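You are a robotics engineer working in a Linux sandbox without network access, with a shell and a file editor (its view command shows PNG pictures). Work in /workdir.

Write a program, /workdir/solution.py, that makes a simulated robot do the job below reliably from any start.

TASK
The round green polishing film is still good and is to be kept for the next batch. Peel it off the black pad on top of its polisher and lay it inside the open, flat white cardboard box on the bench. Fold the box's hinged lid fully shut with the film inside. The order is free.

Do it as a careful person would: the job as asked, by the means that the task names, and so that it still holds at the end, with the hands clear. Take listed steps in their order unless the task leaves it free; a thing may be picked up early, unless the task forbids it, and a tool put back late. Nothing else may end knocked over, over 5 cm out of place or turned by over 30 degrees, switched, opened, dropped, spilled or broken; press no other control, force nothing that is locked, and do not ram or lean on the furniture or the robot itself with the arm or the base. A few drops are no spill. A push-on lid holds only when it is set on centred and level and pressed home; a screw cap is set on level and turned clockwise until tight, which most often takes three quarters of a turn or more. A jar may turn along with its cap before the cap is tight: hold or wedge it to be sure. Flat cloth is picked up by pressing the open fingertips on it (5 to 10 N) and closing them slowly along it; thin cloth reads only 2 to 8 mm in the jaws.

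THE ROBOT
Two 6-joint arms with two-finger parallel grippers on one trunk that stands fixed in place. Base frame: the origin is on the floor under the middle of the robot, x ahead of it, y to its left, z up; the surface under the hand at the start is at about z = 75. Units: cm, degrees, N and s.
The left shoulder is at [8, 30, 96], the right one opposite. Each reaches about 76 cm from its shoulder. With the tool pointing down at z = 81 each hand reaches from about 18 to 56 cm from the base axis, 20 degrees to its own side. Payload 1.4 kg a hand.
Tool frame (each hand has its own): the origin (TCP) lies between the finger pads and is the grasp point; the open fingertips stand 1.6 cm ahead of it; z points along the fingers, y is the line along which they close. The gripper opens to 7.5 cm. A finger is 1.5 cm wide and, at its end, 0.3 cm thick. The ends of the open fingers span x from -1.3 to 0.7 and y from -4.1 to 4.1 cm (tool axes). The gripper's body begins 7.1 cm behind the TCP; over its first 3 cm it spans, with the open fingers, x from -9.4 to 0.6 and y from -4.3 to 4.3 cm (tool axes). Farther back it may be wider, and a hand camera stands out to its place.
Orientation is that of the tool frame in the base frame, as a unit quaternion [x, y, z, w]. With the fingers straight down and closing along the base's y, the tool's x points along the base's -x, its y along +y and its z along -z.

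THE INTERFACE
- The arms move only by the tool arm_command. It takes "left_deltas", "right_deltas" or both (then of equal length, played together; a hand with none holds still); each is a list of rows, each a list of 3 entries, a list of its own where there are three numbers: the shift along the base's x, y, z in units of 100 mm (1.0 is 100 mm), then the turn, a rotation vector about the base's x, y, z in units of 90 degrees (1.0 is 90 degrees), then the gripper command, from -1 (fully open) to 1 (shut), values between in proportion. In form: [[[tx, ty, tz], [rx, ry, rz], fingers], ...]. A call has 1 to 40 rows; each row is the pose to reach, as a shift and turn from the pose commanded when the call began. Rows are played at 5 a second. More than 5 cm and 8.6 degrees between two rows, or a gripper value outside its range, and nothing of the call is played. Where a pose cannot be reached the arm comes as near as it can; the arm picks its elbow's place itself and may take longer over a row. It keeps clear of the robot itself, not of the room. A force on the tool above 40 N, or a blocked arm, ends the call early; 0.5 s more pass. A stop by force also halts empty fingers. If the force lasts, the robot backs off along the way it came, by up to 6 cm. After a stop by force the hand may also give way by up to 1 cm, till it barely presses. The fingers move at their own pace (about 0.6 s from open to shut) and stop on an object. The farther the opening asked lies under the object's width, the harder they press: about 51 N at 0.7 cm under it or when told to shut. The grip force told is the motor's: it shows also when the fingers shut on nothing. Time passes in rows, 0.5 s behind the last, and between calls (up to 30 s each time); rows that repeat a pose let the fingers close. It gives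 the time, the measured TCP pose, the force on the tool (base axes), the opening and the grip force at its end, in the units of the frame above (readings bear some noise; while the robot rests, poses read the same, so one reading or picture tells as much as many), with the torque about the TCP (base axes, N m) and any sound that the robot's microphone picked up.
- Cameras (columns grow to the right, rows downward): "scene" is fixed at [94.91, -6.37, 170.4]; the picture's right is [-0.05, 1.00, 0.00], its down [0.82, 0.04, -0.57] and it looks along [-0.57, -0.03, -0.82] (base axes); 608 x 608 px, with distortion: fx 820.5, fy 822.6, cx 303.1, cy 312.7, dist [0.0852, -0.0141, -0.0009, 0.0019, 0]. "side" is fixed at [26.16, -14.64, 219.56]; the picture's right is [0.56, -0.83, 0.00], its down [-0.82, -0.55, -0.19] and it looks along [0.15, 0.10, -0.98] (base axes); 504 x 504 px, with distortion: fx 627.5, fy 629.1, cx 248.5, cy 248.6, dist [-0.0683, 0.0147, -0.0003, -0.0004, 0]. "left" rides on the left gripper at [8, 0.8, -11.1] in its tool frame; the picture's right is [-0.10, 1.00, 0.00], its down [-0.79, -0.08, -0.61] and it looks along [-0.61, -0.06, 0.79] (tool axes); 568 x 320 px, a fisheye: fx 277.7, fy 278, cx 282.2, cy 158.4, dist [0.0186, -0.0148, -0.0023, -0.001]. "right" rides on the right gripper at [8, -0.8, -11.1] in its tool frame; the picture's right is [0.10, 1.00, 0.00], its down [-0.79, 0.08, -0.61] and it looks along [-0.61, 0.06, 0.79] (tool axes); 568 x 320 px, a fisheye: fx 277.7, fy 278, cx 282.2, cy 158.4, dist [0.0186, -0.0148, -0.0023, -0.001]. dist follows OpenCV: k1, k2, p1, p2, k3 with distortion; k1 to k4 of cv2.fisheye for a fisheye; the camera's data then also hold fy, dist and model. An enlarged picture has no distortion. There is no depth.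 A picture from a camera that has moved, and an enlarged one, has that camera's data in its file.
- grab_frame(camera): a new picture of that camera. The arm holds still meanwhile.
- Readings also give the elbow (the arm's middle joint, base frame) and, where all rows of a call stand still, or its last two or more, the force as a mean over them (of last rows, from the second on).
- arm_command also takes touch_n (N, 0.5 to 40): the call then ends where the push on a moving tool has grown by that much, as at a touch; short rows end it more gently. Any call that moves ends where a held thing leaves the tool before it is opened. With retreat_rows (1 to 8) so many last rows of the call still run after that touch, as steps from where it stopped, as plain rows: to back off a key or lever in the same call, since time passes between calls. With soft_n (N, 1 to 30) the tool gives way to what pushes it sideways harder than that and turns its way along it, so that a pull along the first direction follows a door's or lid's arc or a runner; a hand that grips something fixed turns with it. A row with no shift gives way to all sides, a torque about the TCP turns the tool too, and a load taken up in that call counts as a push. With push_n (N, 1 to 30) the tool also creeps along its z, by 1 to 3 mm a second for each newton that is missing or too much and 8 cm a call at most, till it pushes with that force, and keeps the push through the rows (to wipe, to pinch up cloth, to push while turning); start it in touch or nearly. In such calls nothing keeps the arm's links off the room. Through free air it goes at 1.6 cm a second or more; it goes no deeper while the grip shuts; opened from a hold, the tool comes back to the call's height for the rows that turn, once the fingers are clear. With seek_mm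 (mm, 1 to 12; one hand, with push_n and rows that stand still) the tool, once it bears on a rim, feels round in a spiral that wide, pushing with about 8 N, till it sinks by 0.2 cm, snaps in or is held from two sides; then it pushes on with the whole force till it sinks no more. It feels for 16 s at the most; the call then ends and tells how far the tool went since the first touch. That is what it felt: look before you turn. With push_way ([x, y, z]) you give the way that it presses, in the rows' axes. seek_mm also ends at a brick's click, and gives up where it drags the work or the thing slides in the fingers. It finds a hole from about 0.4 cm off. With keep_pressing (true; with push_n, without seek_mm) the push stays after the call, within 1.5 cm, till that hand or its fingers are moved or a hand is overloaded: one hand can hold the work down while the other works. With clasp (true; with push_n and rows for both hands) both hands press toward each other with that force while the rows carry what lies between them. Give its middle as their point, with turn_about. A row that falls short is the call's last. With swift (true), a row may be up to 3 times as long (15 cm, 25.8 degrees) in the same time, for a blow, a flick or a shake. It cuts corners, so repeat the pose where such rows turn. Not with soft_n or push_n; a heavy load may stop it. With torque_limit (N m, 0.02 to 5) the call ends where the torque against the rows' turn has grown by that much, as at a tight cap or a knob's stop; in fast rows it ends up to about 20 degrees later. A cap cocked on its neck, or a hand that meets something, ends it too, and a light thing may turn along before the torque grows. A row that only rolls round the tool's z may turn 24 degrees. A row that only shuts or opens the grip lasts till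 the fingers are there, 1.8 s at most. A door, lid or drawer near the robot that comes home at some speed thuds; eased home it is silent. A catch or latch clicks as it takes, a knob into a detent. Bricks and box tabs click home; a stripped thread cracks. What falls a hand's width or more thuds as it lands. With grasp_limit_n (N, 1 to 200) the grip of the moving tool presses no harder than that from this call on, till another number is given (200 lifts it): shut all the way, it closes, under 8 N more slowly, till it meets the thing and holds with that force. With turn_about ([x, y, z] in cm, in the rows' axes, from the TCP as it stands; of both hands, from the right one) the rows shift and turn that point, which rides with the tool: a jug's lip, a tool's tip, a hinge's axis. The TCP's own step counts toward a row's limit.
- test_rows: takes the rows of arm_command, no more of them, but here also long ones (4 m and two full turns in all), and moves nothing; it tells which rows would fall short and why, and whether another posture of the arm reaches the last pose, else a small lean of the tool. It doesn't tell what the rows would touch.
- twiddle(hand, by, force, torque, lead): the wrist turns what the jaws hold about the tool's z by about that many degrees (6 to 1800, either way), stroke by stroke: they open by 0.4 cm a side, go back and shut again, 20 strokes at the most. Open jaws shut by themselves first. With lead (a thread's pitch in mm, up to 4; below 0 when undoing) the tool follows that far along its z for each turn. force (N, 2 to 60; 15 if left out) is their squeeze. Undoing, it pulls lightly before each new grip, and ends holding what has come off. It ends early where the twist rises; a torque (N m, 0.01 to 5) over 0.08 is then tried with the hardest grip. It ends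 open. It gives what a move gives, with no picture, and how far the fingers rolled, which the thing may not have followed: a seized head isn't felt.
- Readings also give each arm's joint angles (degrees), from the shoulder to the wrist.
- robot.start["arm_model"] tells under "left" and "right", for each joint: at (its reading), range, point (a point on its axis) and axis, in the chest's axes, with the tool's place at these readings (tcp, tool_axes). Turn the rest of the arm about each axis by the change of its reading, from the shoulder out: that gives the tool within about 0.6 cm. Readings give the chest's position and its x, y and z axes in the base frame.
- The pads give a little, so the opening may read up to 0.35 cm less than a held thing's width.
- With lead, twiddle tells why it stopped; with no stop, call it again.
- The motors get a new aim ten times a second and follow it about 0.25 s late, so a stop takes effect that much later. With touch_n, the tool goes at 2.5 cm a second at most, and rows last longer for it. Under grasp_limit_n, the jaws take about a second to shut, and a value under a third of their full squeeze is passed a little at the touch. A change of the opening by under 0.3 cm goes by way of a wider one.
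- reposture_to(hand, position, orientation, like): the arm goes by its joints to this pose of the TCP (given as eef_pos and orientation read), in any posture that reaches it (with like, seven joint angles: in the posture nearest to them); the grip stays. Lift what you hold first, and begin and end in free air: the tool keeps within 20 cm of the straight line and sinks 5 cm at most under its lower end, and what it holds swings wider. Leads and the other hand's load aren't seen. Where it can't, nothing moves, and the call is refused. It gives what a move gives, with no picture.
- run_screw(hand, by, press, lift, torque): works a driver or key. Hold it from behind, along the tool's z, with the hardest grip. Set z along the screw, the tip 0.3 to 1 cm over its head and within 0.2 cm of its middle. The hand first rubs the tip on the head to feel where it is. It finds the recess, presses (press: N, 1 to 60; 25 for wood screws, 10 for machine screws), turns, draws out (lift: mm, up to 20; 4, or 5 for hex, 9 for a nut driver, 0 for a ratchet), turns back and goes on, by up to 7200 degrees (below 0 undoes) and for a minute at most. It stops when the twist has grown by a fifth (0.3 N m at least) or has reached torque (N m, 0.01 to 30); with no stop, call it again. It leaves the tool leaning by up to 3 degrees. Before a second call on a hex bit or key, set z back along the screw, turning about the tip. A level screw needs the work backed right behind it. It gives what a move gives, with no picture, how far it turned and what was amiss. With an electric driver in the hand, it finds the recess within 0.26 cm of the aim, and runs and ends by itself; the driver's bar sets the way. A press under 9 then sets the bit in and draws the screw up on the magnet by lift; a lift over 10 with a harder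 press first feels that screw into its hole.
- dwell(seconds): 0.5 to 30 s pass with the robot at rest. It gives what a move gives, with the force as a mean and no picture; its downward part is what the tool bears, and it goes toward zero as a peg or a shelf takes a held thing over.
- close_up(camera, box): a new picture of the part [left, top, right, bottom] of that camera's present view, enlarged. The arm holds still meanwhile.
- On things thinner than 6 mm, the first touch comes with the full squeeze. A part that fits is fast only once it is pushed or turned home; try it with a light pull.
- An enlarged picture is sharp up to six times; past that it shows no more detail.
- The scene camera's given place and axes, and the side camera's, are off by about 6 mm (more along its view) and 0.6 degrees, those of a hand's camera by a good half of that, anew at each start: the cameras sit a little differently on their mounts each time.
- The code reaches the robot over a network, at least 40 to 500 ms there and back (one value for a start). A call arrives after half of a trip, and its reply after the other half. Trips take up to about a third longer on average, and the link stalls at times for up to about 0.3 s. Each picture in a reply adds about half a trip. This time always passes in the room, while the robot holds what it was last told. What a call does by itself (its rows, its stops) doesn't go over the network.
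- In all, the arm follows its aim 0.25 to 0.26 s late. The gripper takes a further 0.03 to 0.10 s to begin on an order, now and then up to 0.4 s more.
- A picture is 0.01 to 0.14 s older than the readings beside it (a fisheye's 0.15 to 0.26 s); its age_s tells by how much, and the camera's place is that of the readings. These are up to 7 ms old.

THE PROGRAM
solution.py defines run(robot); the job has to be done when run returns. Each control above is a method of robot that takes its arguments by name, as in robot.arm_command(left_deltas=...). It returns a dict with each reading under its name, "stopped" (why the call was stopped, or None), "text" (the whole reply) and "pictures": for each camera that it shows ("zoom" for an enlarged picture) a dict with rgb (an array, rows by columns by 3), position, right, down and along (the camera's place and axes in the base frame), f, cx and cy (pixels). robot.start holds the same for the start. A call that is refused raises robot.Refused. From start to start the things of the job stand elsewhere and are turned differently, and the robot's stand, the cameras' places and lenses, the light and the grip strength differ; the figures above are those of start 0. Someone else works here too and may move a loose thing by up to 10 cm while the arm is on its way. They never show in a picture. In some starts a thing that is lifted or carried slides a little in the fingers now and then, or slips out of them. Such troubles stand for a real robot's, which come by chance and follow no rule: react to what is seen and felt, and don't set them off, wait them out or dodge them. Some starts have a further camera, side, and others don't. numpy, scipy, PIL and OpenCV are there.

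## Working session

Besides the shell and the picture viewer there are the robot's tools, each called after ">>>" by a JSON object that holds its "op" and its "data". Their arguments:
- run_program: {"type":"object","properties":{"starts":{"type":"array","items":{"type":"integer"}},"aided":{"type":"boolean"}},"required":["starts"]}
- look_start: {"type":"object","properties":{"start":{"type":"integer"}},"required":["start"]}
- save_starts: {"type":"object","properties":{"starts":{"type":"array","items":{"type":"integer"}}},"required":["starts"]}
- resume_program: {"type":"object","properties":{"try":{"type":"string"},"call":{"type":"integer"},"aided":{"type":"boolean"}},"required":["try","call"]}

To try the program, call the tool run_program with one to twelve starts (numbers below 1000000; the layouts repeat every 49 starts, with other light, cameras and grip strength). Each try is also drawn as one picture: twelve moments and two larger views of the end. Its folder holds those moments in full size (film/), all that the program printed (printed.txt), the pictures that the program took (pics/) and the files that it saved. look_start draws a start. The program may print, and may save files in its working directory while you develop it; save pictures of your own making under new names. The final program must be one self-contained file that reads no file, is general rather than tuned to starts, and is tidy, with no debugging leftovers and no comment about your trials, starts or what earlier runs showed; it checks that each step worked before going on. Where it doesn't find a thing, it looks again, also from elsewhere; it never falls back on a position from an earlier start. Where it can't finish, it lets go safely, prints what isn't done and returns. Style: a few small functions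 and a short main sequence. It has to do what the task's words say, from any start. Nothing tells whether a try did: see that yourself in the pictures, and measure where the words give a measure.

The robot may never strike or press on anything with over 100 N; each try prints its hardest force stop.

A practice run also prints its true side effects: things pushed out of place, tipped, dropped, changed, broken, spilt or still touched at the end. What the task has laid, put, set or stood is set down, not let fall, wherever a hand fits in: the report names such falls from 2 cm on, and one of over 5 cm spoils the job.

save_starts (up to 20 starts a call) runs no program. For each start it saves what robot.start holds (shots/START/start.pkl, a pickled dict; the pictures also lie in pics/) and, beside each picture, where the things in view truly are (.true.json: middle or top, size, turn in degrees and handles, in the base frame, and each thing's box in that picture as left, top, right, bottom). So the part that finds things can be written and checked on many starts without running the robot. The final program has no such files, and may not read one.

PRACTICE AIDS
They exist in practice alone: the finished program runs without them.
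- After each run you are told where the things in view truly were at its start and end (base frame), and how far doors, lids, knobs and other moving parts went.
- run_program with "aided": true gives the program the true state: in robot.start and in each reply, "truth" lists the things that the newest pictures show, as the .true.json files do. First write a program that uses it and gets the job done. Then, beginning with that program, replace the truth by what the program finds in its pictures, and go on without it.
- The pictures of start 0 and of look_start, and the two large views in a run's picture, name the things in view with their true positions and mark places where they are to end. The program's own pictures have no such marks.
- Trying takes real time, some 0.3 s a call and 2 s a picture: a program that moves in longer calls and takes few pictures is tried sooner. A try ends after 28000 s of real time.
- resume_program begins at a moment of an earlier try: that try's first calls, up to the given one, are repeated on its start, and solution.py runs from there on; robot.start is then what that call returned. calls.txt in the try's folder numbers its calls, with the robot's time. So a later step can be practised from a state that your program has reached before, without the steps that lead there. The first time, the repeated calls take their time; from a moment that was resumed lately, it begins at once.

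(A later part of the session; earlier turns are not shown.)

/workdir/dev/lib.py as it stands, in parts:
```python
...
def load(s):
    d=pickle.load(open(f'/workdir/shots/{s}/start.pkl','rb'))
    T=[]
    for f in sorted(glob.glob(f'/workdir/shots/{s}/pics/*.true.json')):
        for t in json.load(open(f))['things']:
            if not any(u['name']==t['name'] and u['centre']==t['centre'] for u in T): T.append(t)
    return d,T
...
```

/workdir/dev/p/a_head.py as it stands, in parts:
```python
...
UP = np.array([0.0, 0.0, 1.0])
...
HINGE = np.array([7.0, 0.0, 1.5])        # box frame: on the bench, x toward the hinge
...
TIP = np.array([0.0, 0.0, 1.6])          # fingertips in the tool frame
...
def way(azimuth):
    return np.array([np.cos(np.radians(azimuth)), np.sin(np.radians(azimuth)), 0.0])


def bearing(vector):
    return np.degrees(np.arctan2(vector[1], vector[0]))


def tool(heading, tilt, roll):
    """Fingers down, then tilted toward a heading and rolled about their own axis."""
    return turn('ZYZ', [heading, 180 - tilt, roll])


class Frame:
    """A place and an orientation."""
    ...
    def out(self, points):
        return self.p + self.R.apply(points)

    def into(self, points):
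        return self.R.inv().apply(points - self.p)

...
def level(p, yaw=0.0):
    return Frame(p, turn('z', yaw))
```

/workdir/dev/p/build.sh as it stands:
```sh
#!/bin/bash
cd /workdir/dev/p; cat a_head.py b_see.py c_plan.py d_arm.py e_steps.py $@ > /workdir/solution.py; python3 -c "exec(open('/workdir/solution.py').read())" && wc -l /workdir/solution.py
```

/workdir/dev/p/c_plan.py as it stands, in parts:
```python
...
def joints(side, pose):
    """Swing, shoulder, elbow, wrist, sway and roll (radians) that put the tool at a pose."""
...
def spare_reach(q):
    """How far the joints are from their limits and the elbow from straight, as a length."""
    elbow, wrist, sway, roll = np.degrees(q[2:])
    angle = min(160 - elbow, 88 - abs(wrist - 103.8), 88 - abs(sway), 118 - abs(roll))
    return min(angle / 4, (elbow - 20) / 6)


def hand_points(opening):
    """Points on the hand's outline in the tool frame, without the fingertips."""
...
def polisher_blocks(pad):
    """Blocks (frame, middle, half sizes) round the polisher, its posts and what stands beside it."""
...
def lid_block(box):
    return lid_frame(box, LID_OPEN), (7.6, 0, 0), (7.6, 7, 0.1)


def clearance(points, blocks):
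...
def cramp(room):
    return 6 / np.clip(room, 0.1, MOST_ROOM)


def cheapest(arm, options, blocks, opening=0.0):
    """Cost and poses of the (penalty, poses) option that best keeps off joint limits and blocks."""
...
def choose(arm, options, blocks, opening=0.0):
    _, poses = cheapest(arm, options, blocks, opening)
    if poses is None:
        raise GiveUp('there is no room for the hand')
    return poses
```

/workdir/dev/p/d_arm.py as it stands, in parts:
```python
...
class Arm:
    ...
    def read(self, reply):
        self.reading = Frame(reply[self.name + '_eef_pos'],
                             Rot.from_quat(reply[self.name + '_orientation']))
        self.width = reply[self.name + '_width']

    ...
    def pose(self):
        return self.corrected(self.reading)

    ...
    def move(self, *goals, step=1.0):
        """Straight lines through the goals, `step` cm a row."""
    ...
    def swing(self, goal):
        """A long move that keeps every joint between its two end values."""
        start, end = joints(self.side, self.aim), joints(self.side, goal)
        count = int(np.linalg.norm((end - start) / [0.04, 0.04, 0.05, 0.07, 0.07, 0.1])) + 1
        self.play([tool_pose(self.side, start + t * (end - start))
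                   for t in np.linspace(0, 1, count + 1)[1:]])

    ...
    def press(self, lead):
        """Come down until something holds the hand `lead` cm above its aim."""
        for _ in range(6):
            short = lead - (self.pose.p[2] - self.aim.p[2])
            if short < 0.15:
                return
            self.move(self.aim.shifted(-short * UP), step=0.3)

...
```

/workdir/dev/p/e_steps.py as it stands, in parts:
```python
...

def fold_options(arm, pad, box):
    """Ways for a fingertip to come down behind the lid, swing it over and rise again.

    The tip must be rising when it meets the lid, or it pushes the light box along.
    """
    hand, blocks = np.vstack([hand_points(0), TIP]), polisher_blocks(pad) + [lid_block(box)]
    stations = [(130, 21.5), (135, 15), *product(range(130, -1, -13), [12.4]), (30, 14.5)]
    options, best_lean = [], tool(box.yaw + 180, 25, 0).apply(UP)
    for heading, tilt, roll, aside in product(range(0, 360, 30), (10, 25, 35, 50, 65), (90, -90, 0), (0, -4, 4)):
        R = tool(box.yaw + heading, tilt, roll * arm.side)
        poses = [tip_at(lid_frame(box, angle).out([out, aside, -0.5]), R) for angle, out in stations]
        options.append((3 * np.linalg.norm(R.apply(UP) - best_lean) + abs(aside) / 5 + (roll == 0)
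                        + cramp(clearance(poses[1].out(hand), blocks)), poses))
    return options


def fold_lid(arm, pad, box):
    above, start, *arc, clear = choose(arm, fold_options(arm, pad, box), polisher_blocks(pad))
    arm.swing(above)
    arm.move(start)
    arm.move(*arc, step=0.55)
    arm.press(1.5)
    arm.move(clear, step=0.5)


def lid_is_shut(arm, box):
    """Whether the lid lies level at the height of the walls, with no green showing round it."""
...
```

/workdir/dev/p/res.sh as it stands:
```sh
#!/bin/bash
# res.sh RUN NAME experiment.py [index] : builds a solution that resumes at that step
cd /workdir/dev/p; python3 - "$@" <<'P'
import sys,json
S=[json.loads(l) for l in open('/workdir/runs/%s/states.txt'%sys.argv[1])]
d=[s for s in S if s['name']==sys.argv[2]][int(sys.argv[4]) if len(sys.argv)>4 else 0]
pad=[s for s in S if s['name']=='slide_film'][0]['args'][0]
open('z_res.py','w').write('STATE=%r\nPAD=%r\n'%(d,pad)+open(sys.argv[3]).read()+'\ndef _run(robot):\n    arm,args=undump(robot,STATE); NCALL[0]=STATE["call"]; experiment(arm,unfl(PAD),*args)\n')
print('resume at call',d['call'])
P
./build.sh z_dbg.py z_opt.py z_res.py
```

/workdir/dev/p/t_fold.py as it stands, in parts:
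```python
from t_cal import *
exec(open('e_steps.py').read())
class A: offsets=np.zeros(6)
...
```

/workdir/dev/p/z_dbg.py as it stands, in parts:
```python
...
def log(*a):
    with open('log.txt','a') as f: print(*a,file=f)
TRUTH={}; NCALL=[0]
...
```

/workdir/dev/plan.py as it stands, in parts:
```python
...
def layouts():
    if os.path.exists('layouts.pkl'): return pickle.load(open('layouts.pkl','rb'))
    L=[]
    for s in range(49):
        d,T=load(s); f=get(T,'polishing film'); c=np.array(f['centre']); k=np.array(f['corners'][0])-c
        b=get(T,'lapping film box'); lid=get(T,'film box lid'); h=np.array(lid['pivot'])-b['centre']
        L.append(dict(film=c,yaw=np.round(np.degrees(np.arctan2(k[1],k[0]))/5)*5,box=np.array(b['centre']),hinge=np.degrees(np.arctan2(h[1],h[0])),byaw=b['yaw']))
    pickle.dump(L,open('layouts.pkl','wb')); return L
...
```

```bash
cd /workdir/dev/p; cat x_fold.py; cat t_sim.py; ls /workdir/runs/025_start47 /workdir/runs/025_start47/film
```

```text
SHOTS=[]
def state(arm):
    arm.robot.grab_frame(camera='scene'); b,l=TRUTH['lapping film box'],TRUTH['film box lid']
    return level([*b['centre'][:2],75],bearing(np.array(l['pivot'])-b['centre'])),l['now']
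def experiment(arm,pad,_,box):
    t0,_=state(arm); rel=box.carry(t0.inverse())
    for name,aside,step,path in VARIANTS:
        t,a=state(arm); box=rel.carry(t); R=tool(77,20,0)
        pt=lambda x,z: tip_at(box.out(HINGE+[x,aside,z]),R); P=[pt(*p) for p in path]
        start=P[0].shifted(3.5*way(box.yaw)); arm.swing(start.shifted(8*UP+2*way(box.yaw))); arm.move(start); o=[]
        for p in P:
            arm.move(p,step=step); n,a=state(arm); tip=box.into(arm.pose.out(TIP))-HINGE; o.append('(%.1f,%.1f) %.0f° d%.1f,%.0f'%(tip[0],tip[2],a,np.linalg.norm(n.p-t.p),n.yaw-t.yaw))
        log('EXP',name,' | '.join(o))
        box=rel.carry(n); arm.move(arm.aim.shifted(2*way(box.yaw)+8*UP))
        Q=[tip_at(lid_frame(box,g).out([12.5,0,.8]),R) for g in range(30,126,15)]+[tip_at(lid_frame(box,126).out([12.5,0,.3]),R)]
        front=tip_at(box.out(HINGE+[-15,0,4]),R); arm.move(front.shifted(13*UP),front); arm.move(*Q,step=.55); arm.move(arm.aim.shifted(-3*way(box.yaw)+7*UP))
        m,a=state(arm); log('EXP   reopened',a,'box moved',np.linalg.norm(m.p-n.p).round(1))
def arc(rs,gs): return [(-r*np.cos(np.radians(g))+.5*np.sin(np.radians(g)),r*np.sin(np.radians(g))+.5*np.cos(np.radians(g))) for r,g in zip(rs,gs)]
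G=(126,118,110,100,90,80,70,60)
VARIANTS=[('level -4',-4,.55,[(x,10.6) for x in (8.5,7,5,3,1,-1)]+[(-3,10),(-5,9)]),
 ('arc 0',0,.55,arc([12]*8,G)),
 ('arc -4',-4,.55,arc([12]*8,G)),
 ('arc -4 fast',-4,2,arc([12]*3,(126,90,60)))]
import sys,pickle; sys.path.insert(0,'..')
for f in ('a_head','b_see','c_plan','d_arm','e_steps'): exec(open(f+'.py').read())
import plan,inspect,multiprocessing as mp
np.set_printoptions(precision=1,suppress=True,linewidth=200)
L=pickle.load(open('../layouts.pkl','rb')); C={}
HANDS={s:plan.hand(1.0,s) for s in (1,-1)}
def links2(side,q):
    d=way(np.degrees(q[0])); o=np.array([6,30*side,96.])+2*d
    e=o+UPPER_ARM*(np.cos(q[1])*d+np.sin(q[1])*UP); w=e+FOREARM*(np.cos(q[1]-q[2])*d+np.sin(q[1]-q[2])*UP); c=tool_pose(side,q).out(-WRIST)
    return np.vstack([np.linspace(e,w,10),np.linspace(w,c,4)])
def gaps(arm,pose):
    l=C['l']; H,tag=HANDS[arm.side]; W=pose.out(H); K=links2(arm.side,joints(arm.side,pose)); W=np.vstack([W,K]); rad=np.r_[np.zeros(len(H)),np.full(len(K),3.5)]; tag=np.r_[tag,['link']*len(K)]
    P=Rot.from_euler('z',-l['yaw'],degrees=True).apply(W-l['film']*[1,1,0]); D=plan.env(P)
    for k,v in plan.env(P-[-.64,48.86,0]).items():
        if k not in('bottle','tub'): D[k+'2']=v
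    D['lever2']=np.minimum(plan.seg(P-[-.64,48.86,0],(-10.2,-9.6,104),(-14.6,-8.6,105.1))-.9,D['lever2'] if 0 else plan.seg(P-[-.64,48.86,0],(-10,9.2,104),(-14.6,9,105.1))-.9)
    if not C['folding'] or 0: D['lid']=plan.liddist(l,W)
    o=C['arms'][-arm.side]; O=o.sent.out(hand_points(0))[::3]
    if np.linalg.norm(o.sent.p-pose.p)<40: D['other']=np.linalg.norm(W[::7,None]-O,axis=2).min(1).repeat(7)[:len(W)]
    D['platen']=np.where(tag=='tip',9,D['platen'])
    n=min(D,key=lambda n:(D[n]-rad).min()); g=D[n]-rad; return round(g.min(),1),n,str(tag[g.argmin()])
def play(s,poses):
    C['arms'][s.side]=s
    st=[f for f in inspect.stack(0)[1:] if f.function not in ('mv','move','swing','grip','settle','press','job','<module>')]; key=st[0].function+('<'+st[1].function if st[0].function in('rest','look_out','look_down','look_at_pad') else '')
    for p in poses[::2]+poses[-1:]:
        g=gaps(s,p); r=spare_reach(joints(s.side,p))
        if g<C['min'].get(key,(99,)): C['min'][key]=g
        C['reach'][key]=min(r,C['reach'].get(key,99))
    s.sent=s.reading=poses[-1]; s.width=.14 if C['hold'] else 0; C['rows']+=len(poses)+3
Arm.play=play; Arm.picture=lambda s:None; Arm.press=lambda s,l:None; Arm.learn=lambda s,seen,*a:seen
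_init=Arm.__init__
def init(s,r,side): _init(s,r,side); C['arms'][side]=s
Arm.__init__=init
class View:
    def __init__(s,*a): pass
Arm.view=lambda s,p=None:None
fit_fingers=lambda *a:(None,np.zeros(3)); find_squares=lambda *a:[C['box'].shifted(1.4*UP)]; fit_box=lambda *a:(C['box'],np.ones(3))
lid_vote=lambda v,b:float(abs((b.yaw-C['box'].yaw+180)%360-180)<5); find_pad=lambda *a:C['pad']; film_offset=lambda a,b:(b,np.zeros(3))
_ps=plan_stroke
def plan_stroke(a,p):
    r=_ps(a,p); C['out']=(r[-1].p-r[-2].p)/np.linalg.norm(r[-1].p-r[-2].p); C['n']=0; return r
def sight_film(*a):
    C['n']+=1
    if 'out' in C and C['n']>1: C['hold']=True; return C['pad'].shifted(3.7*C['out'])
    return C['pad']
_lg=let_go
def let_go(*a): C['hold']=False; _lg(*a)
_mv=Arm.move
def mv(s,*g,**k):
    if len(g)>5: C['folding']=True
    _mv(s,*g,**k)
Arm.move=mv
def lid_is_shut(arm,box): look_down(arm,box.p); C['folder']=arm.side; return True
class R:
    class Refused(Exception): pass
def job(s):
    l=L[s]; C.clear(); C.update(l=l,arms={},min={},reach={},hold=False,folding=False,n=0,rows=0,pad=level(l['film'],l['yaw']),box=level([*l['box'][:2],75],l['hinge']))
    r=R(); r.start=pickle.load(open(f'/workdir/shots/{s}/start.pkl','rb')); import io,contextlib; b=io.StringIO()
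    with contextlib.redirect_stdout(b): run(r)
    bad={k:(float(v[0]),*v[1:]) for k,v in C['min'].items() if v[0]<(1.6 if k in('slide_film','peel_film','lay_film','let_go') else 2.5 if k=='fold_lid' else 3.5)}
    return '%2d %s %ds %s %s %s'%(s,'' if 'Done' in b.getvalue() else b.getvalue(),C['rows']/5,'swap' if C.get('folder')!=(1 if l['film'][1]>0 else -1) else '',str(bad).replace("'",''),{k:round(float(v),1) for k,v in C['reach'].items() if v<2.5} or '')
if __name__=='__main__':
    with mp.Pool(2) as p:
        for o in p.imap(job,eval(sys.argv[1])): print(o,flush=True)
/workdir/runs/025_start47:
calls.txt
film
film.png
log.txt
pics
printed.txt
solution.py
states.txt

/workdir/runs/025_start47/film:
00_0s.png
01_16s.png
02_32s.png
03_48s.png
04_60s.png
05_80s.png
06_94s.png
07_113s.png
08_126s.png
09_148s.png
10_178s.png
11_196s.png
```

View /workdir/runs/025_start47/film.png

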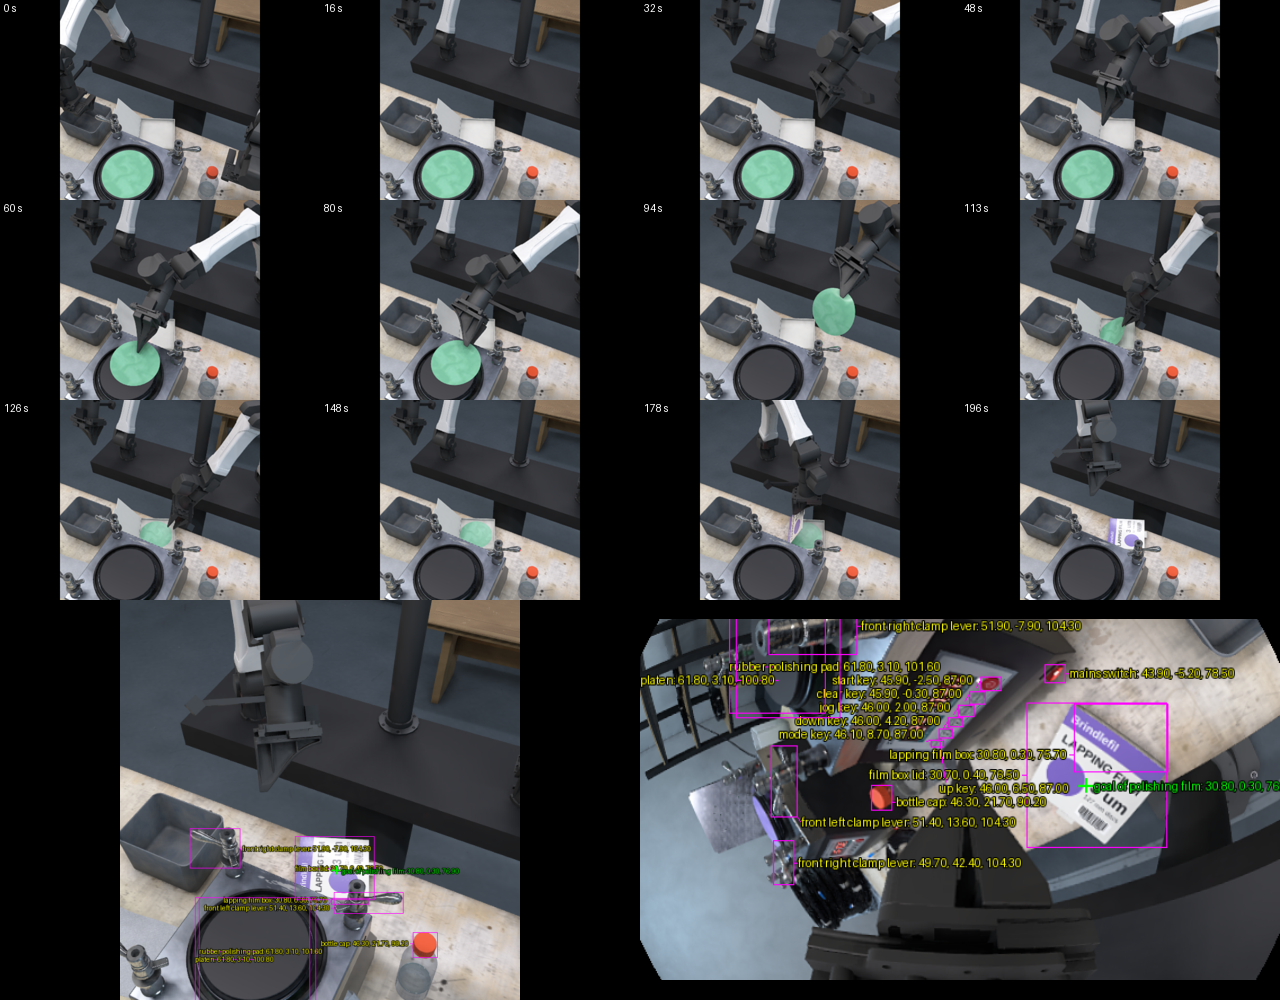

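```bash
cd /workdir/dev/p; cat > x_f3.py <<'E'
SHOTS=[]
def state(arm):
    arm.robot.grab_frame(camera='scene'); b,l=TRUTH['lapping film box'],TRUTH['film box lid']
    return level([*b['centre'][:2],75],bearing(np.array(l['pivot'])-b['centre'])),l['now']
def experiment(arm,pad,_,box):
    PADS.append(pad); t0,_=state(arm)
    P=choose(arm, fold_options(arm, pad, box), polisher_blocks(pad)); arm.swing(P[0]); o=[]
    for p in P[1:-1]:
        arm.move(p,step=.55); n,a=state(arm); tip=box.into(arm.pose.out(TIP))-HINGE; c=box.into(p.out(TIP))-HINGE
        log('EXP cmd (%.1f,%.1f) at (%.1f,%.1f) lid %.0f slid %.1f,%.0f'%(c[0],c[2],tip[0],tip[2],a,np.linalg.norm(n.p-t0.p),n.yaw-t0.yaw))
    arm.press(1.5); arm.move(P[-1],step=.5); lid_is_shut(arm,box)
E
./res.sh 025_start47 fold_lid x_f3.py
```

```text
resume at call 93
944 /workdir/solution.py
```

>>> {"op": "resume_program", "data": {"try": "025_start47", "call": 93, "aided": true}}

```text
start 47: the program ran to its end; ended at 203 s after 32 calls; force stops 0; side effects: none; picture: runs/026_start47/film.png
truly, at the start (base frame, cm): polishing film middle [61.8, 3.1, 101.9]; lapping film box middle [31.9, -3.3, 75.7], turned -157.0 degrees; film box lid middle [36.2, -13.5, 82.3], turned to 125.0 degrees (shut 0.0, open 125.0); waste water tub middle [41.0, -28.5, 80.0], turned -90.0 degrees; bottle cap middle [46.3, 21.7, 90.2], turned -70.0 degrees; water bottle middle [46.3, 21.7, 82.8], turned -70.0 degrees; masking tape roll middle [49.4, 32.3, 76.0], turned -60.0 degrees; start key middle [45.4, 46.2, 87.0], slid to -0.0 (shut 0.0, open 0.1); mains switch middle [43.4, 43.4, 78.5], turned to 12.0 degrees (shut -12.0, open 12.0); clear key middle [45.4, 48.4, 87.0], slid to -0.0 (shut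 0.0, open 0.1); water bottle middle [56.0, -40.5, 82.8], turned -70.0 degrees; jog key middle [45.4, 50.6, 87.0], slid to -0.0 (shut 0.0, open 0.1); front right clamp lever middle [49.7, 42.4, 104.3], turned to 112.0 degrees (shut 0.0, open 115.0); mode key middle [46.1, 8.7, 87.0], slid to -0.0 (shut 0.0, open 0.1); down key middle [45.4, 52.9, 87.0], slid to -0.0 (shut 0.0, open 0.1); up key middle [46.0, 6.5, 87.0], slid to -0.0 (shut 0.0, open 0.1)
truly, at the end (base frame, cm): polishing film middle [30.8, 0.5, 75.4]; lapping film box middle [30.8, 0.2, 75.7], turned -158.0 degrees; film box lid middle [30.7, 0.3, 76.5], turned to -0.0 degrees (shut 0.0, open 125.0); front right clamp lever middle [51.9, -7.9, 104.3], turned to 0.0 degrees (shut 0.0, open 115.0); start key middle [45.9, -2.5, 87.0], slid to -0.0 (shut 0.0, open 0.1); clear key middle [45.9, -0.3, 87.0], slid to -0.0 (shut 0.0, open 0.1); jog key middle [46.0, 2.0, 87.0], slid to -0.0 (shut 0.0, open 0.1); down key middle [46.0, 4.2, 87.0], slid to -0.0 (shut 0.0, open 0.1); up key middle [46.0, 6.5, 87.0], slid to -0.0 (shut 0.0, open 0.1); mode key middle [46.1, 8.7, 87.0], slid to -0.0 (shut 0.0, open 0.1); platen crank middle [61.1, 2.8, 100.0], turned to 0.0 degrees (shut 0.0, open 360.0); front left clamp lever middle [51.4, 13.6, 104.3], turned to 0.0 degrees (shut 0.0, open 115.0); rubber polishing pad middle [61.8, 3.1, 101.6], turned -90.0 degrees; mains switch middle [43.9, -5.2, 78.5], turned to 12.0 degrees (shut -12.0, open 12.0); platen middle [61.8, 3.1, 100.8], turned to -0.0 degrees (shut 0.0, open 360.0); front right clamp lever middle [49.7, 42.4, 104.3], turned to 112.0 degrees (shut 0.0, open 115.0)
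truly, parts that move: film box lid turns from 0 (shut) to 125 (open) degrees: 125 at the start, -0 to 125 on the way, -0 at the end; start key slides from 0 (shut) to 1 (open) mm: -0 at the start, -0 to -0 on the way, -0 at the end; mains switch turns from -12 (shut) to 12 (open) degrees: 12 at the start, 12 to 12 on the way, 12 at the end; clear key slides from 0 (shut) to 1 (open) mm: -0 at the start, -0 to -0 on the way, -0 at the end; jog key slides from 0 (shut) to 1 (open) mm: -0 at the start, -0 to -0 on the way, -0 at the end; front right clamp lever turns from 0 (shut) to 115 (open) degrees: 112 at the start, 0 to 112 on the way, 112 at the end; mode key slides from 0 (shut) to 1 (open) mm: -0 at the start, -0 to -0 on the way, -0 at the end; down key slides from 0 (shut) to 1 (open) mm: -0 at the start, -0 to -0 on the way, -0 at the end
```

```bash
grep EXP /workdir/runs/026_start47/log.txt; grep -h "choose" /workdir/runs/025_*/log.txt | awk 'NR%4==0'; ls /workdir/runs/025_start47/pics | tail -12
```

```text
EXP cmd (11.0,10.3) at (10.9,10.6) lid 125 slid 0.0,0
EXP cmd (8.4,9.2) at (8.7,9.8) lid 125 slid 2.8,1
EXP cmd (6.1,10.8) at (6.3,10.8) lid 120 slid 3.7,-2
EXP cmd (3.5,11.9) at (3.6,12.0) lid 109 slid 3.8,-1
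EXP cmd (0.7,12.4) at (1.0,12.7) lid 99 slid 3.8,-2
EXP cmd (-2.1,12.2) at (-1.8,12.2) lid 85 slid 3.8,-2
EXP cmd (-4.8,11.4) at (-4.6,11.5) lid 74 slid 3.8,-2
EXP cmd (-7.2,10.1) at (-7.0,10.1) lid 62 slid 3.8,-2
EXP cmd (-9.3,8.2) at (-9.0,8.3) lid 52 slid 3.8,-2
EXP cmd (-10.9,5.9) at (-10.7,6.1) lid 36 slid 3.8,-2
EXP cmd (-12.0,3.3) at (-11.9,3.6) lid 20 slid 3.8,-2
EXP cmd (-12.4,0.5) at (-12.6,1.0) lid 3 slid 3.8,-2
   choose pen 3.73 reach 5.4 clear 3.1 heading -70 tilt 35 q [-18.  66.  79. 143.  27. -44.]
   choose pen 5.02 reach 4.0 clear 3.4 heading -87 tilt 25 q [-19.  50.  45. 175.  23.  66.]
   choose pen 2.93 reach 4.1 clear 3.7 heading 21 tilt 35 q [ 20.  93. 113. 125.  -0.  89.]
   choose pen 2.89 reach 3.9 clear 4.1 heading -86 tilt 25 q [ 18.  68.  76. 178.  24.  16.]
   choose pen 2.89 reach 3.9 clear 3.9 heading -91 tilt 25 q [-10.  63.  70. 169.  25.  -9.]
   choose pen 2.89 reach 5.3 clear 3.9 heading 90 tilt 25 q [  5.  69.  79. 168. -25.   6.]
   choose pen 5.71 reach 6.4 clear 3.5 heading 21 tilt 10 q [ 18.  85.  95. 160.  -0. -93.]
   choose pen 2.89 reach 5.5 clear 3.5 heading 90 tilt 25 q [ -0.  68.  77. 171. -25.  -0.]
108_right.json
108_right.png
111_right.json
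111_right.png
113_right.json
113_right.png
114_zoom.json
114_zoom.png
126_right.json
126_right.png
127_zoom.json
127_zoom.png
```

```bash
cd /workdir/dev/p; cp e_steps.py ../e_steps_v2.py; python3 - <<'E'
s=open('e_steps.py').read()
a=s.index('def fold_options'); b=s.index('def fold_lid')
s=s[:a]+'''def fold_options(arm, pad, box):
    """Ways for a fingertip to come down behind the lid, swing it over and rise again.

    The finger must be rising steeply when it meets the lid, or it pushes the light box along.
    """
    hand, blocks = np.vstack([hand_points(0), TIP]), polisher_blocks(pad) + [lid_block(box)]
    arc = [12.4 * way(angle)[:2] for angle in np.linspace(62, 178, 10)]
    options, best_lean = [], tool(box.yaw + 180, 25, 0).apply(UP)
    for (behind, low), aside in product(((11.5, 7), (13.5, 5.5), (16, 3.7)), (0, -4, 4)):
        tips = box.out(HINGE + [(x, aside, z) for x, z in [(behind + 2, 16), (behind, low), *arc, (-12.3, 7.7)]])
        for heading, tilt, roll in product(range(0, 360, 30), (10, 25, 35, 50, 65), (90, -90, 0)):
            R = tool(box.yaw + heading, tilt, roll * arm.side)
            poses = [Frame(p, R) for p in tips - R.apply(TIP)]
            options.append((3 * np.linalg.norm(R.apply(UP) - best_lean) + abs(aside) / 5 + (roll == 0)
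                            + cramp(clearance(poses[1].out(hand), blocks)), poses))
    return options


'''+s[b:]
open('e_steps.py','w').write(s)
E
cat > t_fold2.py <<'E'
import sys,pickle,time; sys.path.insert(0,'..')
for f in ('a_head','b_see','c_plan','d_arm','e_steps'): exec(open(f+'.py').read())
import multiprocessing as mp
L=pickle.load(open('../layouts.pkl','rb'))
class A:
    def __init__(s,side): s.side=side; s.offsets=np.zeros(6)
def job(s):
    l=L[s]; pad=level(l['film'],l['yaw']); box=level([*l['box'][:2],75],l['hinge']); o='%2d hinge %4.0f '%(s,l['hinge']); t=time.time()
    own=1 if l['film'][1]>0 else -1
    for side in (own,-own):
        a=A(side); c,P=cheapest(a,fold_options(a,pad,box),polisher_blocks(pad))
        if P is None: o+='| none '; continue
        tip=box.into(P[1].out(TIP))-HINGE; z=box.R.inv().apply(P[1].R.apply(UP)); H=np.vstack([hand_points(0),TIP])
        o+='| %s c %.1f b %.1f a %2.0f h %4.0f t %2.0f roll %4.0f lid %.1f pol %.1f reach %.1f'%('lr'[side<0],c,tip[0],tip[1],bearing(z),np.degrees(np.arccos(-z[2])),(box.R.inv()*P[1].R).as_euler('ZYZ',degrees=True)[2],clearance(P[1].out(H),[lid_block(box)]),min(clearance(p.out(H),polisher_blocks(pad)) for p in P[:-3]),min(spare_reach(joints(side,p)) for p in P))
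    return o+' %.1fs'%(time.time()-t)
with mp.Pool(2) as p:
    for o in p.imap(job,range(49)): print(o,flush=True)
E
python3 t_fold2.py
```

```text
 0 hinge   79 | r c 7.6 b 16.0 a  4 h  -60 t 35 roll  -90 lid 2.5 pol 4.7 reach 4.4| l c 5.8 b 13.5 a  4 h -120 t 35 roll  -90 lid 4.9 pol 4.1 reach 4.3 12.9s
 1 hinge  -97 | l c 8.5 b 13.5 a -4 h   60 t 35 roll   90 lid 2.0 pol 6.1 reach 3.0| r c 4.7 b 11.5 a -4 h  180 t 25 roll   90 lid 3.1 pol 3.1 reach 7.6 12.8s
 2 hinge -175 | r c 3.4 b 13.5 a  0 h  180 t 25 roll  -90 lid 5.1 pol 6.5 reach 7.0| l c 4.4 b 13.5 a  0 h  150 t 35 roll   90 lid 5.6 pol 6.5 reach 6.3 7.6s
 3 hinge  101 | r c 8.7 b 16.0 a  4 h  -60 t 50 roll  -90 lid 2.6 pol 4.7 reach 5.4| l c 4.2 b 13.5 a  4 h  180 t 25 roll  -90 lid 5.1 pol 4.5 reach 7.2 7.3s
 4 hinge  104 | r c 7.0 b 13.5 a -0 h  -90 t 50 roll  -90 lid 3.2 pol 6.5 reach 3.2| l c 4.1 b 13.5 a -0 h -150 t 25 roll  -90 lid 4.7 pol 4.1 reach 8.3 9.2s
 5 hinge  -92 | l c 9.4 b 13.5 a -4 h   60 t 50 roll   90 lid 2.0 pol 6.3 reach 3.1| r c 4.7 b 11.5 a -4 h  180 t 25 roll   90 lid 3.1 pol 3.2 reach 5.7 8.9s
 6 hinge  178 | r c 3.4 b 13.5 a -0 h  180 t 25 roll  -90 lid 5.1 pol 6.2 reach 5.9| l c 5.2 b 13.5 a -4 h  150 t 35 roll   90 lid 5.6 pol 5.9 reach 4.5 6.4s
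 7 hinge  -88 | l c 7.9 b 16.0 a -4 h   60 t 35 roll   90 lid 2.5 pol 4.7 reach 2.9| r c 4.6 b 11.5 a -4 h  180 t 25 roll   90 lid 3.1 pol 3.3 reach 7.8 8.1s
 8 hinge  180 | r c 3.4 b 13.5 a  0 h  180 t 25 roll  -90 lid 5.1 pol 6.5 reach 6.8| l c 4.4 b 13.5 a  0 h  150 t 35 roll   90 lid 5.6 pol 6.5 reach 4.1 7.9s
 9 hinge  178 | r c 3.4 b 13.5 a  0 h  180 t 25 roll  -90 lid 5.1 pol 6.5 reach 4.9| l c 4.7 b 13.5 a  0 h  150 t 35 roll   90 lid 5.6 pol 6.4 reach 3.0 6.7s
10 hinge  -73 | l c 8.7 b 16.0 a -4 h   60 t 50 roll   90 lid 2.6 pol 4.7 reach 3.7| r c 4.4 b 13.5 a  0 h  150 t 35 roll   90 lid 5.6 pol 4.9 reach 5.3 7.5s
11 hinge   83 | r c 9.4 b 13.5 a  4 h  -60 t 50 roll  -90 lid 2.0 pol 6.5 reach 3.1| l c 4.2 b 13.5 a  4 h -180 t 25 roll  -90 lid 5.1 pol 3.7 reach 4.1 7.0s
12 hinge  175 | r c 4.0 b 11.5 a  0 h -180 t 35 roll  -90 lid 3.8 pol 4.8 reach 9.5| l c 4.8 b 11.5 a -4 h -180 t 35 roll   90 lid 3.8 pol 4.5 reach 3.6 7.2s
13 hinge  173 | l c 3.4 b 13.5 a  0 h  180 t 25 roll   90 lid 5.1 pol 5.6 reach 8.7| r c 4.3 b 13.5 a  0 h -150 t 25 roll  -90 lid 4.7 pol 5.4 reach 5.1 6.5s
14 hinge  114 | r c 4.7 b 13.5 a  0 h -120 t 25 roll  -90 lid 4.2 pol 6.5 reach 4.6| l c 4.4 b 13.5 a  0 h -150 t 35 roll  -90 lid 5.6 pol 5.7 reach 4.0 7.7s
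15 hinge   63 | r c 11.6 b 16.0 a  4 h  -60 t 65 roll  -90 lid 2.9 pol 3.3 reach 3.3| l c 8.6 b 13.5 a  4 h  -90 t 50 roll  -90 lid 4.2 pol 4.1 reach 1.8 7.3s
16 hinge -129 | l c 6.2 b 11.5 a  0 h  120 t 50 roll   90 lid 3.6 pol 5.2 reach 6.4| r c 4.4 b 13.5 a -0 h  150 t 35 roll   90 lid 5.6 pol 6.5 reach 4.1 8.0s
17 hinge  -92 | r c 5.4 b 11.5 a -4 h  150 t 25 roll   90 lid 2.7 pol 3.5 reach 6.8| l c 24.3 b 13.5 a -4 h   30 t 65 roll   90 lid 0.4 pol 5.3 reach 3.1 8.6s
18 hinge  108 | r c 7.0 b 13.5 a  0 h  -90 t 50 roll  -90 lid 3.2 pol 6.5 reach 2.6| l c 4.1 b 13.5 a  0 h -150 t 25 roll  -90 lid 4.7 pol 4.0 reach 8.0 8.4s
19 hinge  124 | r c 7.0 b 11.5 a  4 h -120 t 50 roll  -90 lid 3.6 pol 5.4 reach 2.9| l c 5.2 b 13.5 a  4 h -150 t 35 roll  -90 lid 5.6 pol 6.5 reach 3.5 7.6s
20 hinge -179 | r c 3.4 b 13.5 a  0 h -180 t 25 roll  -90 lid 5.1 pol 5.4 reach 8.1| l c 4.4 b 13.5 a  0 h  150 t 35 roll   90 lid 5.6 pol 5.4 reach 4.9 7.3s
21 hinge   97 | r c 11.6 b 16.0 a  4 h  -60 t 65 roll  -90 lid 2.9 pol 4.5 reach 2.8| l c 4.2 b 13.5 a  4 h -180 t 25 roll  -90 lid 5.1 pol 5.1 reach 5.3 8.4s
22 hinge  141 | r c 3.4 b 13.5 a  0 h -180 t 25 roll  -90 lid 5.1 pol 6.5 reach 4.9| l c 5.7 b 11.5 a  0 h  150 t 50 roll   90 lid 4.3 pol 6.8 reach 3.2 7.2s
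23 hinge  -74 | none | none  6.0s
24 hinge  -78 | l c 23.9 b 16.0 a -4 h   30 t 65 roll   90 lid 0.6 pol 2.1 reach 0.7| r c 5.0 b 13.5 a  0 h  120 t 35 roll   90 lid 4.3 pol 6.5 reach 5.5 7.5s
25 hinge   83 | r c 9.4 b 13.5 a  4 h  -60 t 50 roll  -90 lid 2.0 pol 6.5 reach 2.8| l c 5.2 b 11.5 a  4 h -150 t 35 roll  -90 lid 3.4 pol 3.8 reach 10.6 7.7s
26 hinge  120 | r c 6.4 b 13.5 a  4 h  -90 t 35 roll  -90 lid 4.1 pol 6.5 reach 4.2| l c 4.4 b 13.5 a -0 h -150 t 25 roll  -90 lid 4.7 pol 3.8 reach 5.8 6.6s
27 hinge -113 | l c 5.2 b 13.5 a  0 h   90 t 25 roll   90 lid 3.8 pol 6.5 reach 3.9| r c 4.2 b 13.5 a -4 h  180 t 25 roll   90 lid 5.1 pol 4.4 reach 7.1 7.0s
28 hinge   94 | l c 4.3 b 13.5 a  4 h  180 t 25 roll  -90 lid 5.1 pol 5.7 reach 3.3| r c 19.9 b 16.0 a  4 h  -30 t 65 roll  -90 lid 0.6 pol 4.5 reach 2.4 7.4s
29 hinge  -90 | r c 4.4 b 11.5 a  0 h  180 t 25 roll   90 lid 3.1 pol 2.7 reach 6.0| l c 8.7 b 16.0 a -4 h   60 t 50 roll   90 lid 2.6 pol 4.7 reach 2.5 6.2s
30 hinge  -88 | r c 4.1 b 11.5 a  0 h  180 t 25 roll   90 lid 3.1 pol 3.0 reach 3.2| l c 8.2 b 13.5 a -4 h   60 t 35 roll   90 lid 2.0 pol 6.5 reach 3.9 6.6s
31 hinge   94 | r c 8.7 b 13.5 a  4 h  -60 t 35 roll  -90 lid 2.0 pol 6.5 reach 2.7| l c 4.7 b 13.5 a  4 h  180 t 25 roll  -90 lid 5.1 pol 3.0 reach 4.4 6.5s
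32 hinge  161 | l c 3.6 b 13.5 a -0 h  180 t 25 roll   90 lid 5.1 pol 6.5 reach 3.2| r c 5.0 b 13.5 a -0 h -120 t 35 roll  -90 lid 4.3 pol 6.0 reach 7.2 6.2s
33 hinge -176 | r c 3.4 b 13.5 a  0 h -180 t 25 roll  -90 lid 5.1 pol 6.5 reach 5.5| l c 4.4 b 13.5 a  0 h  150 t 35 roll   90 lid 5.6 pol 6.5 reach 3.7 5.9s
34 hinge   90 | r c 8.4 b 13.5 a  4 h  -60 t 35 roll  -90 lid 2.0 pol 6.5 reach 3.1| l c 4.2 b 13.5 a  4 h -180 t 25 roll  -90 lid 5.1 pol 4.5 reach 4.2 6.5s
35 hinge   78 | r c 9.4 b 13.5 a  4 h  -60 t 50 roll  -90 lid 2.0 pol 6.5 reach 3.3| l c 5.3 b 11.5 a  4 h -150 t 35 roll  -90 lid 3.4 pol 3.4 reach 10.5 6.5s
36 hinge   92 | l c 4.2 b 13.5 a  4 h  180 t 25 roll  -90 lid 5.1 pol 5.8 reach 5.4| r c 9.4 b 13.5 a  4 h  -60 t 50 roll  -90 lid 2.0 pol 6.5 reach 4.2 6.6s
37 hinge  -81 | l c 8.7 b 13.5 a -4 h   60 t 35 roll   90 lid 2.0 pol 6.3 reach 2.6| r c 5.4 b 11.5 a -4 h  150 t 25 roll   90 lid 2.7 pol 4.0 reach 7.3 6.7s
38 hinge -165 | r c 3.4 b 13.5 a -0 h -180 t 25 roll  -90 lid 5.1 pol 5.9 reach 5.4| l c 4.4 b 13.5 a -0 h  150 t 35 roll   90 lid 5.6 pol 6.1 reach 4.8 6.4s
39 hinge -102 | r c 4.2 b 13.5 a -4 h  180 t 25 roll   90 lid 5.1 pol 3.8 reach 6.1| l c 9.4 b 13.5 a -4 h   60 t 50 roll   90 lid 2.0 pol 6.5 reach 3.0 6.9s
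40 hinge  -91 | r c 3.9 b 13.5 a -0 h  180 t 25 roll   90 lid 5.1 pol 3.0 reach 4.8| l c 8.7 b 16.0 a -4 h   60 t 50 roll   90 lid 2.6 pol 4.7 reach 4.7 6.5s
41 hinge   67 | l c 6.4 b 13.5 a  4 h -150 t 35 roll    0 lid 3.1 pol 3.6 reach 5.6| r c 21.8 b 13.5 a  4 h    0 t 50 roll  -90 lid 0.5 pol 1.3 reach 1.9 6.2s
42 hinge  108 | r c 4.7 b 13.5 a  0 h -120 t 25 roll  -90 lid 4.2 pol 6.5 reach 5.1| l c 5.2 b 13.5 a  4 h -150 t 35 roll  -90 lid 5.6 pol 6.5 reach 3.5 6.8s
43 hinge  -97 | l c 9.4 b 13.5 a -4 h   60 t 50 roll   90 lid 2.0 pol 6.5 reach 3.8| r c 4.5 b 11.5 a -4 h -180 t 25 roll   90 lid 3.1 pol 3.9 reach 6.4 6.7s
44 hinge  163 | r c 4.0 b 11.5 a  0 h -180 t 35 roll  -90 lid 3.8 pol 5.5 reach 7.1| l c 5.7 b 11.5 a  0 h  150 t 50 roll   90 lid 4.3 pol 4.7 reach 3.2 9.0s
45 hinge   81 | l c 5.2 b 11.5 a  4 h -150 t 35 roll  -90 lid 3.4 pol 4.0 reach 6.1| r c 19.5 b 13.5 a  4 h   -0 t 50 roll  -90 lid 0.5 pol 2.5 reach 2.8 8.9s
46 hinge -145 | l c 5.2 b 13.5 a  0 h  150 t 35 roll   90 lid 5.6 pol 4.4 reach 3.7| r c 6.8 b 11.5 a -0 h -180 t 50 roll   90 lid 4.8 pol 6.4 reach 1.6 9.6s
47 hinge  -67 | none | none  7.6s
48 hinge   88 | r c 7.3 b 13.5 a  0 h  -90 t 50 roll  -90 lid 3.2 pol 6.5 reach 2.3| l c 4.1 b 13.5 a  0 h -150 t 25 roll  -90 lid 4.7 pol 3.8 reach 8.8 6.3s
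```

```bash
cd /workdir; python3 - <<'E'
import json,glob
for f in sorted(glob.glob('shots/47/pics/*scene.true.json')):
    for t in json.load(open(f)) if isinstance(json.load(open(f)),list) else json.load(open(f))['things']:
        if any(k in t['name'] for k in ('tub','box','bottle')): print(t)
E
ls runs/025_start47/pics | grep png | tr '\n' ' '; cat dev/mont.py
```

```text
{'name': 'lapping film box', 'centre': [31.9, -3.3, 75.7], 'size': [14.0, 14.0, 1.4], 'yaw': -157.0, 'tilt': 0, 'foot_top_z': [75.0, 76.4], 'box': [239, 358, 350, 457]}
{'name': 'film box lid', 'centre': [36.2, -13.5, 82.3], 'handles': [[37.8, -17.4, 88.3]], 'moves': 'turns', 'axis': [0.92, 0.39, 0.0], 'pivot': [34.6, -9.8, 76.5], 'now': 125.0, 'shut_open': [0.0, 125.0], 'box': [161, 299, 246, 419]}
{'name': 'waste water tub', 'centre': [41.0, -28.5, 80.0], 'size': [16.0, 13.0, 10.0], 'yaw': -90.0, 'tilt': 0, 'foot_top_z': [75.0, 85.0], 'box': [-6, 295, 158, 445]}
{'name': 'bottle cap', 'centre': [46.3, 21.7, 90.2], 'size': [3.3, 3.3, 1.4], 'yaw': -70.0, 'tilt': 0, 'foot_top_z': [89.5, 90.9], 'box': [445, 505, 482, 543]}
{'name': 'water bottle', 'centre': [46.3, 21.7, 82.8], 'size': [5.5, 5.5, 15.6], 'yaw': -70.0, 'tilt': 0, 'foot_top_z': [75.0, 90.6], 'box': [418, 523, 483, 613]}
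{'name': 'water bottle', 'centre': [56.0, -40.5, 82.8], 'size': [5.5, 5.5, 15.6], 'yaw': -70.0, 'tilt': 0, 'foot_top_z': [75.0, 90.6]}
000_left.png 000_right.png 000_scene.png 000_side.png 009_scene.png 010_left.png 013_left.png 015_left.png 018_left.png 019_left.png 020_zoom.png 024_left.png 025_zoom.png 027_left.png 028_zoom.png 043_left.png 044_zoom.png 047_left.png 048_zoom.png 064_left.png 065_left.png 066_zoom.png 074_left.png 075_zoom.png 078_left.png 079_zoom.png 085_left.png 086_zoom.png 090_left.png 091_zoom.png 099_left.png 100_zoom.png 106_right.png 108_right.png 111_right.png 113_right.png 114_zoom.png 126_right.png 127_zoom.png import sys,cv2,numpy as np
out=sys.argv[1]; ncol=int(sys.argv[2]); W=int(sys.argv[3]); fs=sys.argv[4:]
ims=[]
for f in fs:
    im=cv2.imread(f); h,w=im.shape[:2]; im=cv2.resize(im,(W,int(W*h/w)),interpolation=cv2.INTER_AREA if W<w else cv2.INTER_CUBIC)
    cv2.putText(im,f.split('/')[-1][:-4],(5,18),0,0.55,(0,0,255),2); ims.append(im)
while len(ims)%ncol: ims.append(ims[0]*0)
rows=[]
for i in range(0,len(ims),ncol):
    r=ims[i:i+ncol]; H=max(a.shape[0] for a in r)
    rows.append(np.hstack([np.pad(a,((0,H-a.shape[0]),(0,0),(0,0))) for a in r]))
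cv2.imwrite(out,np.vstack(rows))
```

```bash
cd /workdir; python3 - <<'E'
import cv2
im=cv2.imread('runs/025_start47/pics/009_scene.png'); cv2.imwrite('/tmp/a.png',cv2.resize(im[270:480,0:370],None,fx=2,fy=2,interpolation=cv2.INTER_CUBIC))
E
python3 dev/mont.py /tmp/m.png 2 640 /tmp/a.png runs/025_start47/pics/113_right.png runs/025_start47/pics/114_zoom.png runs/025_start47/pics/020_zoom.png
```

```text
(no output)
```

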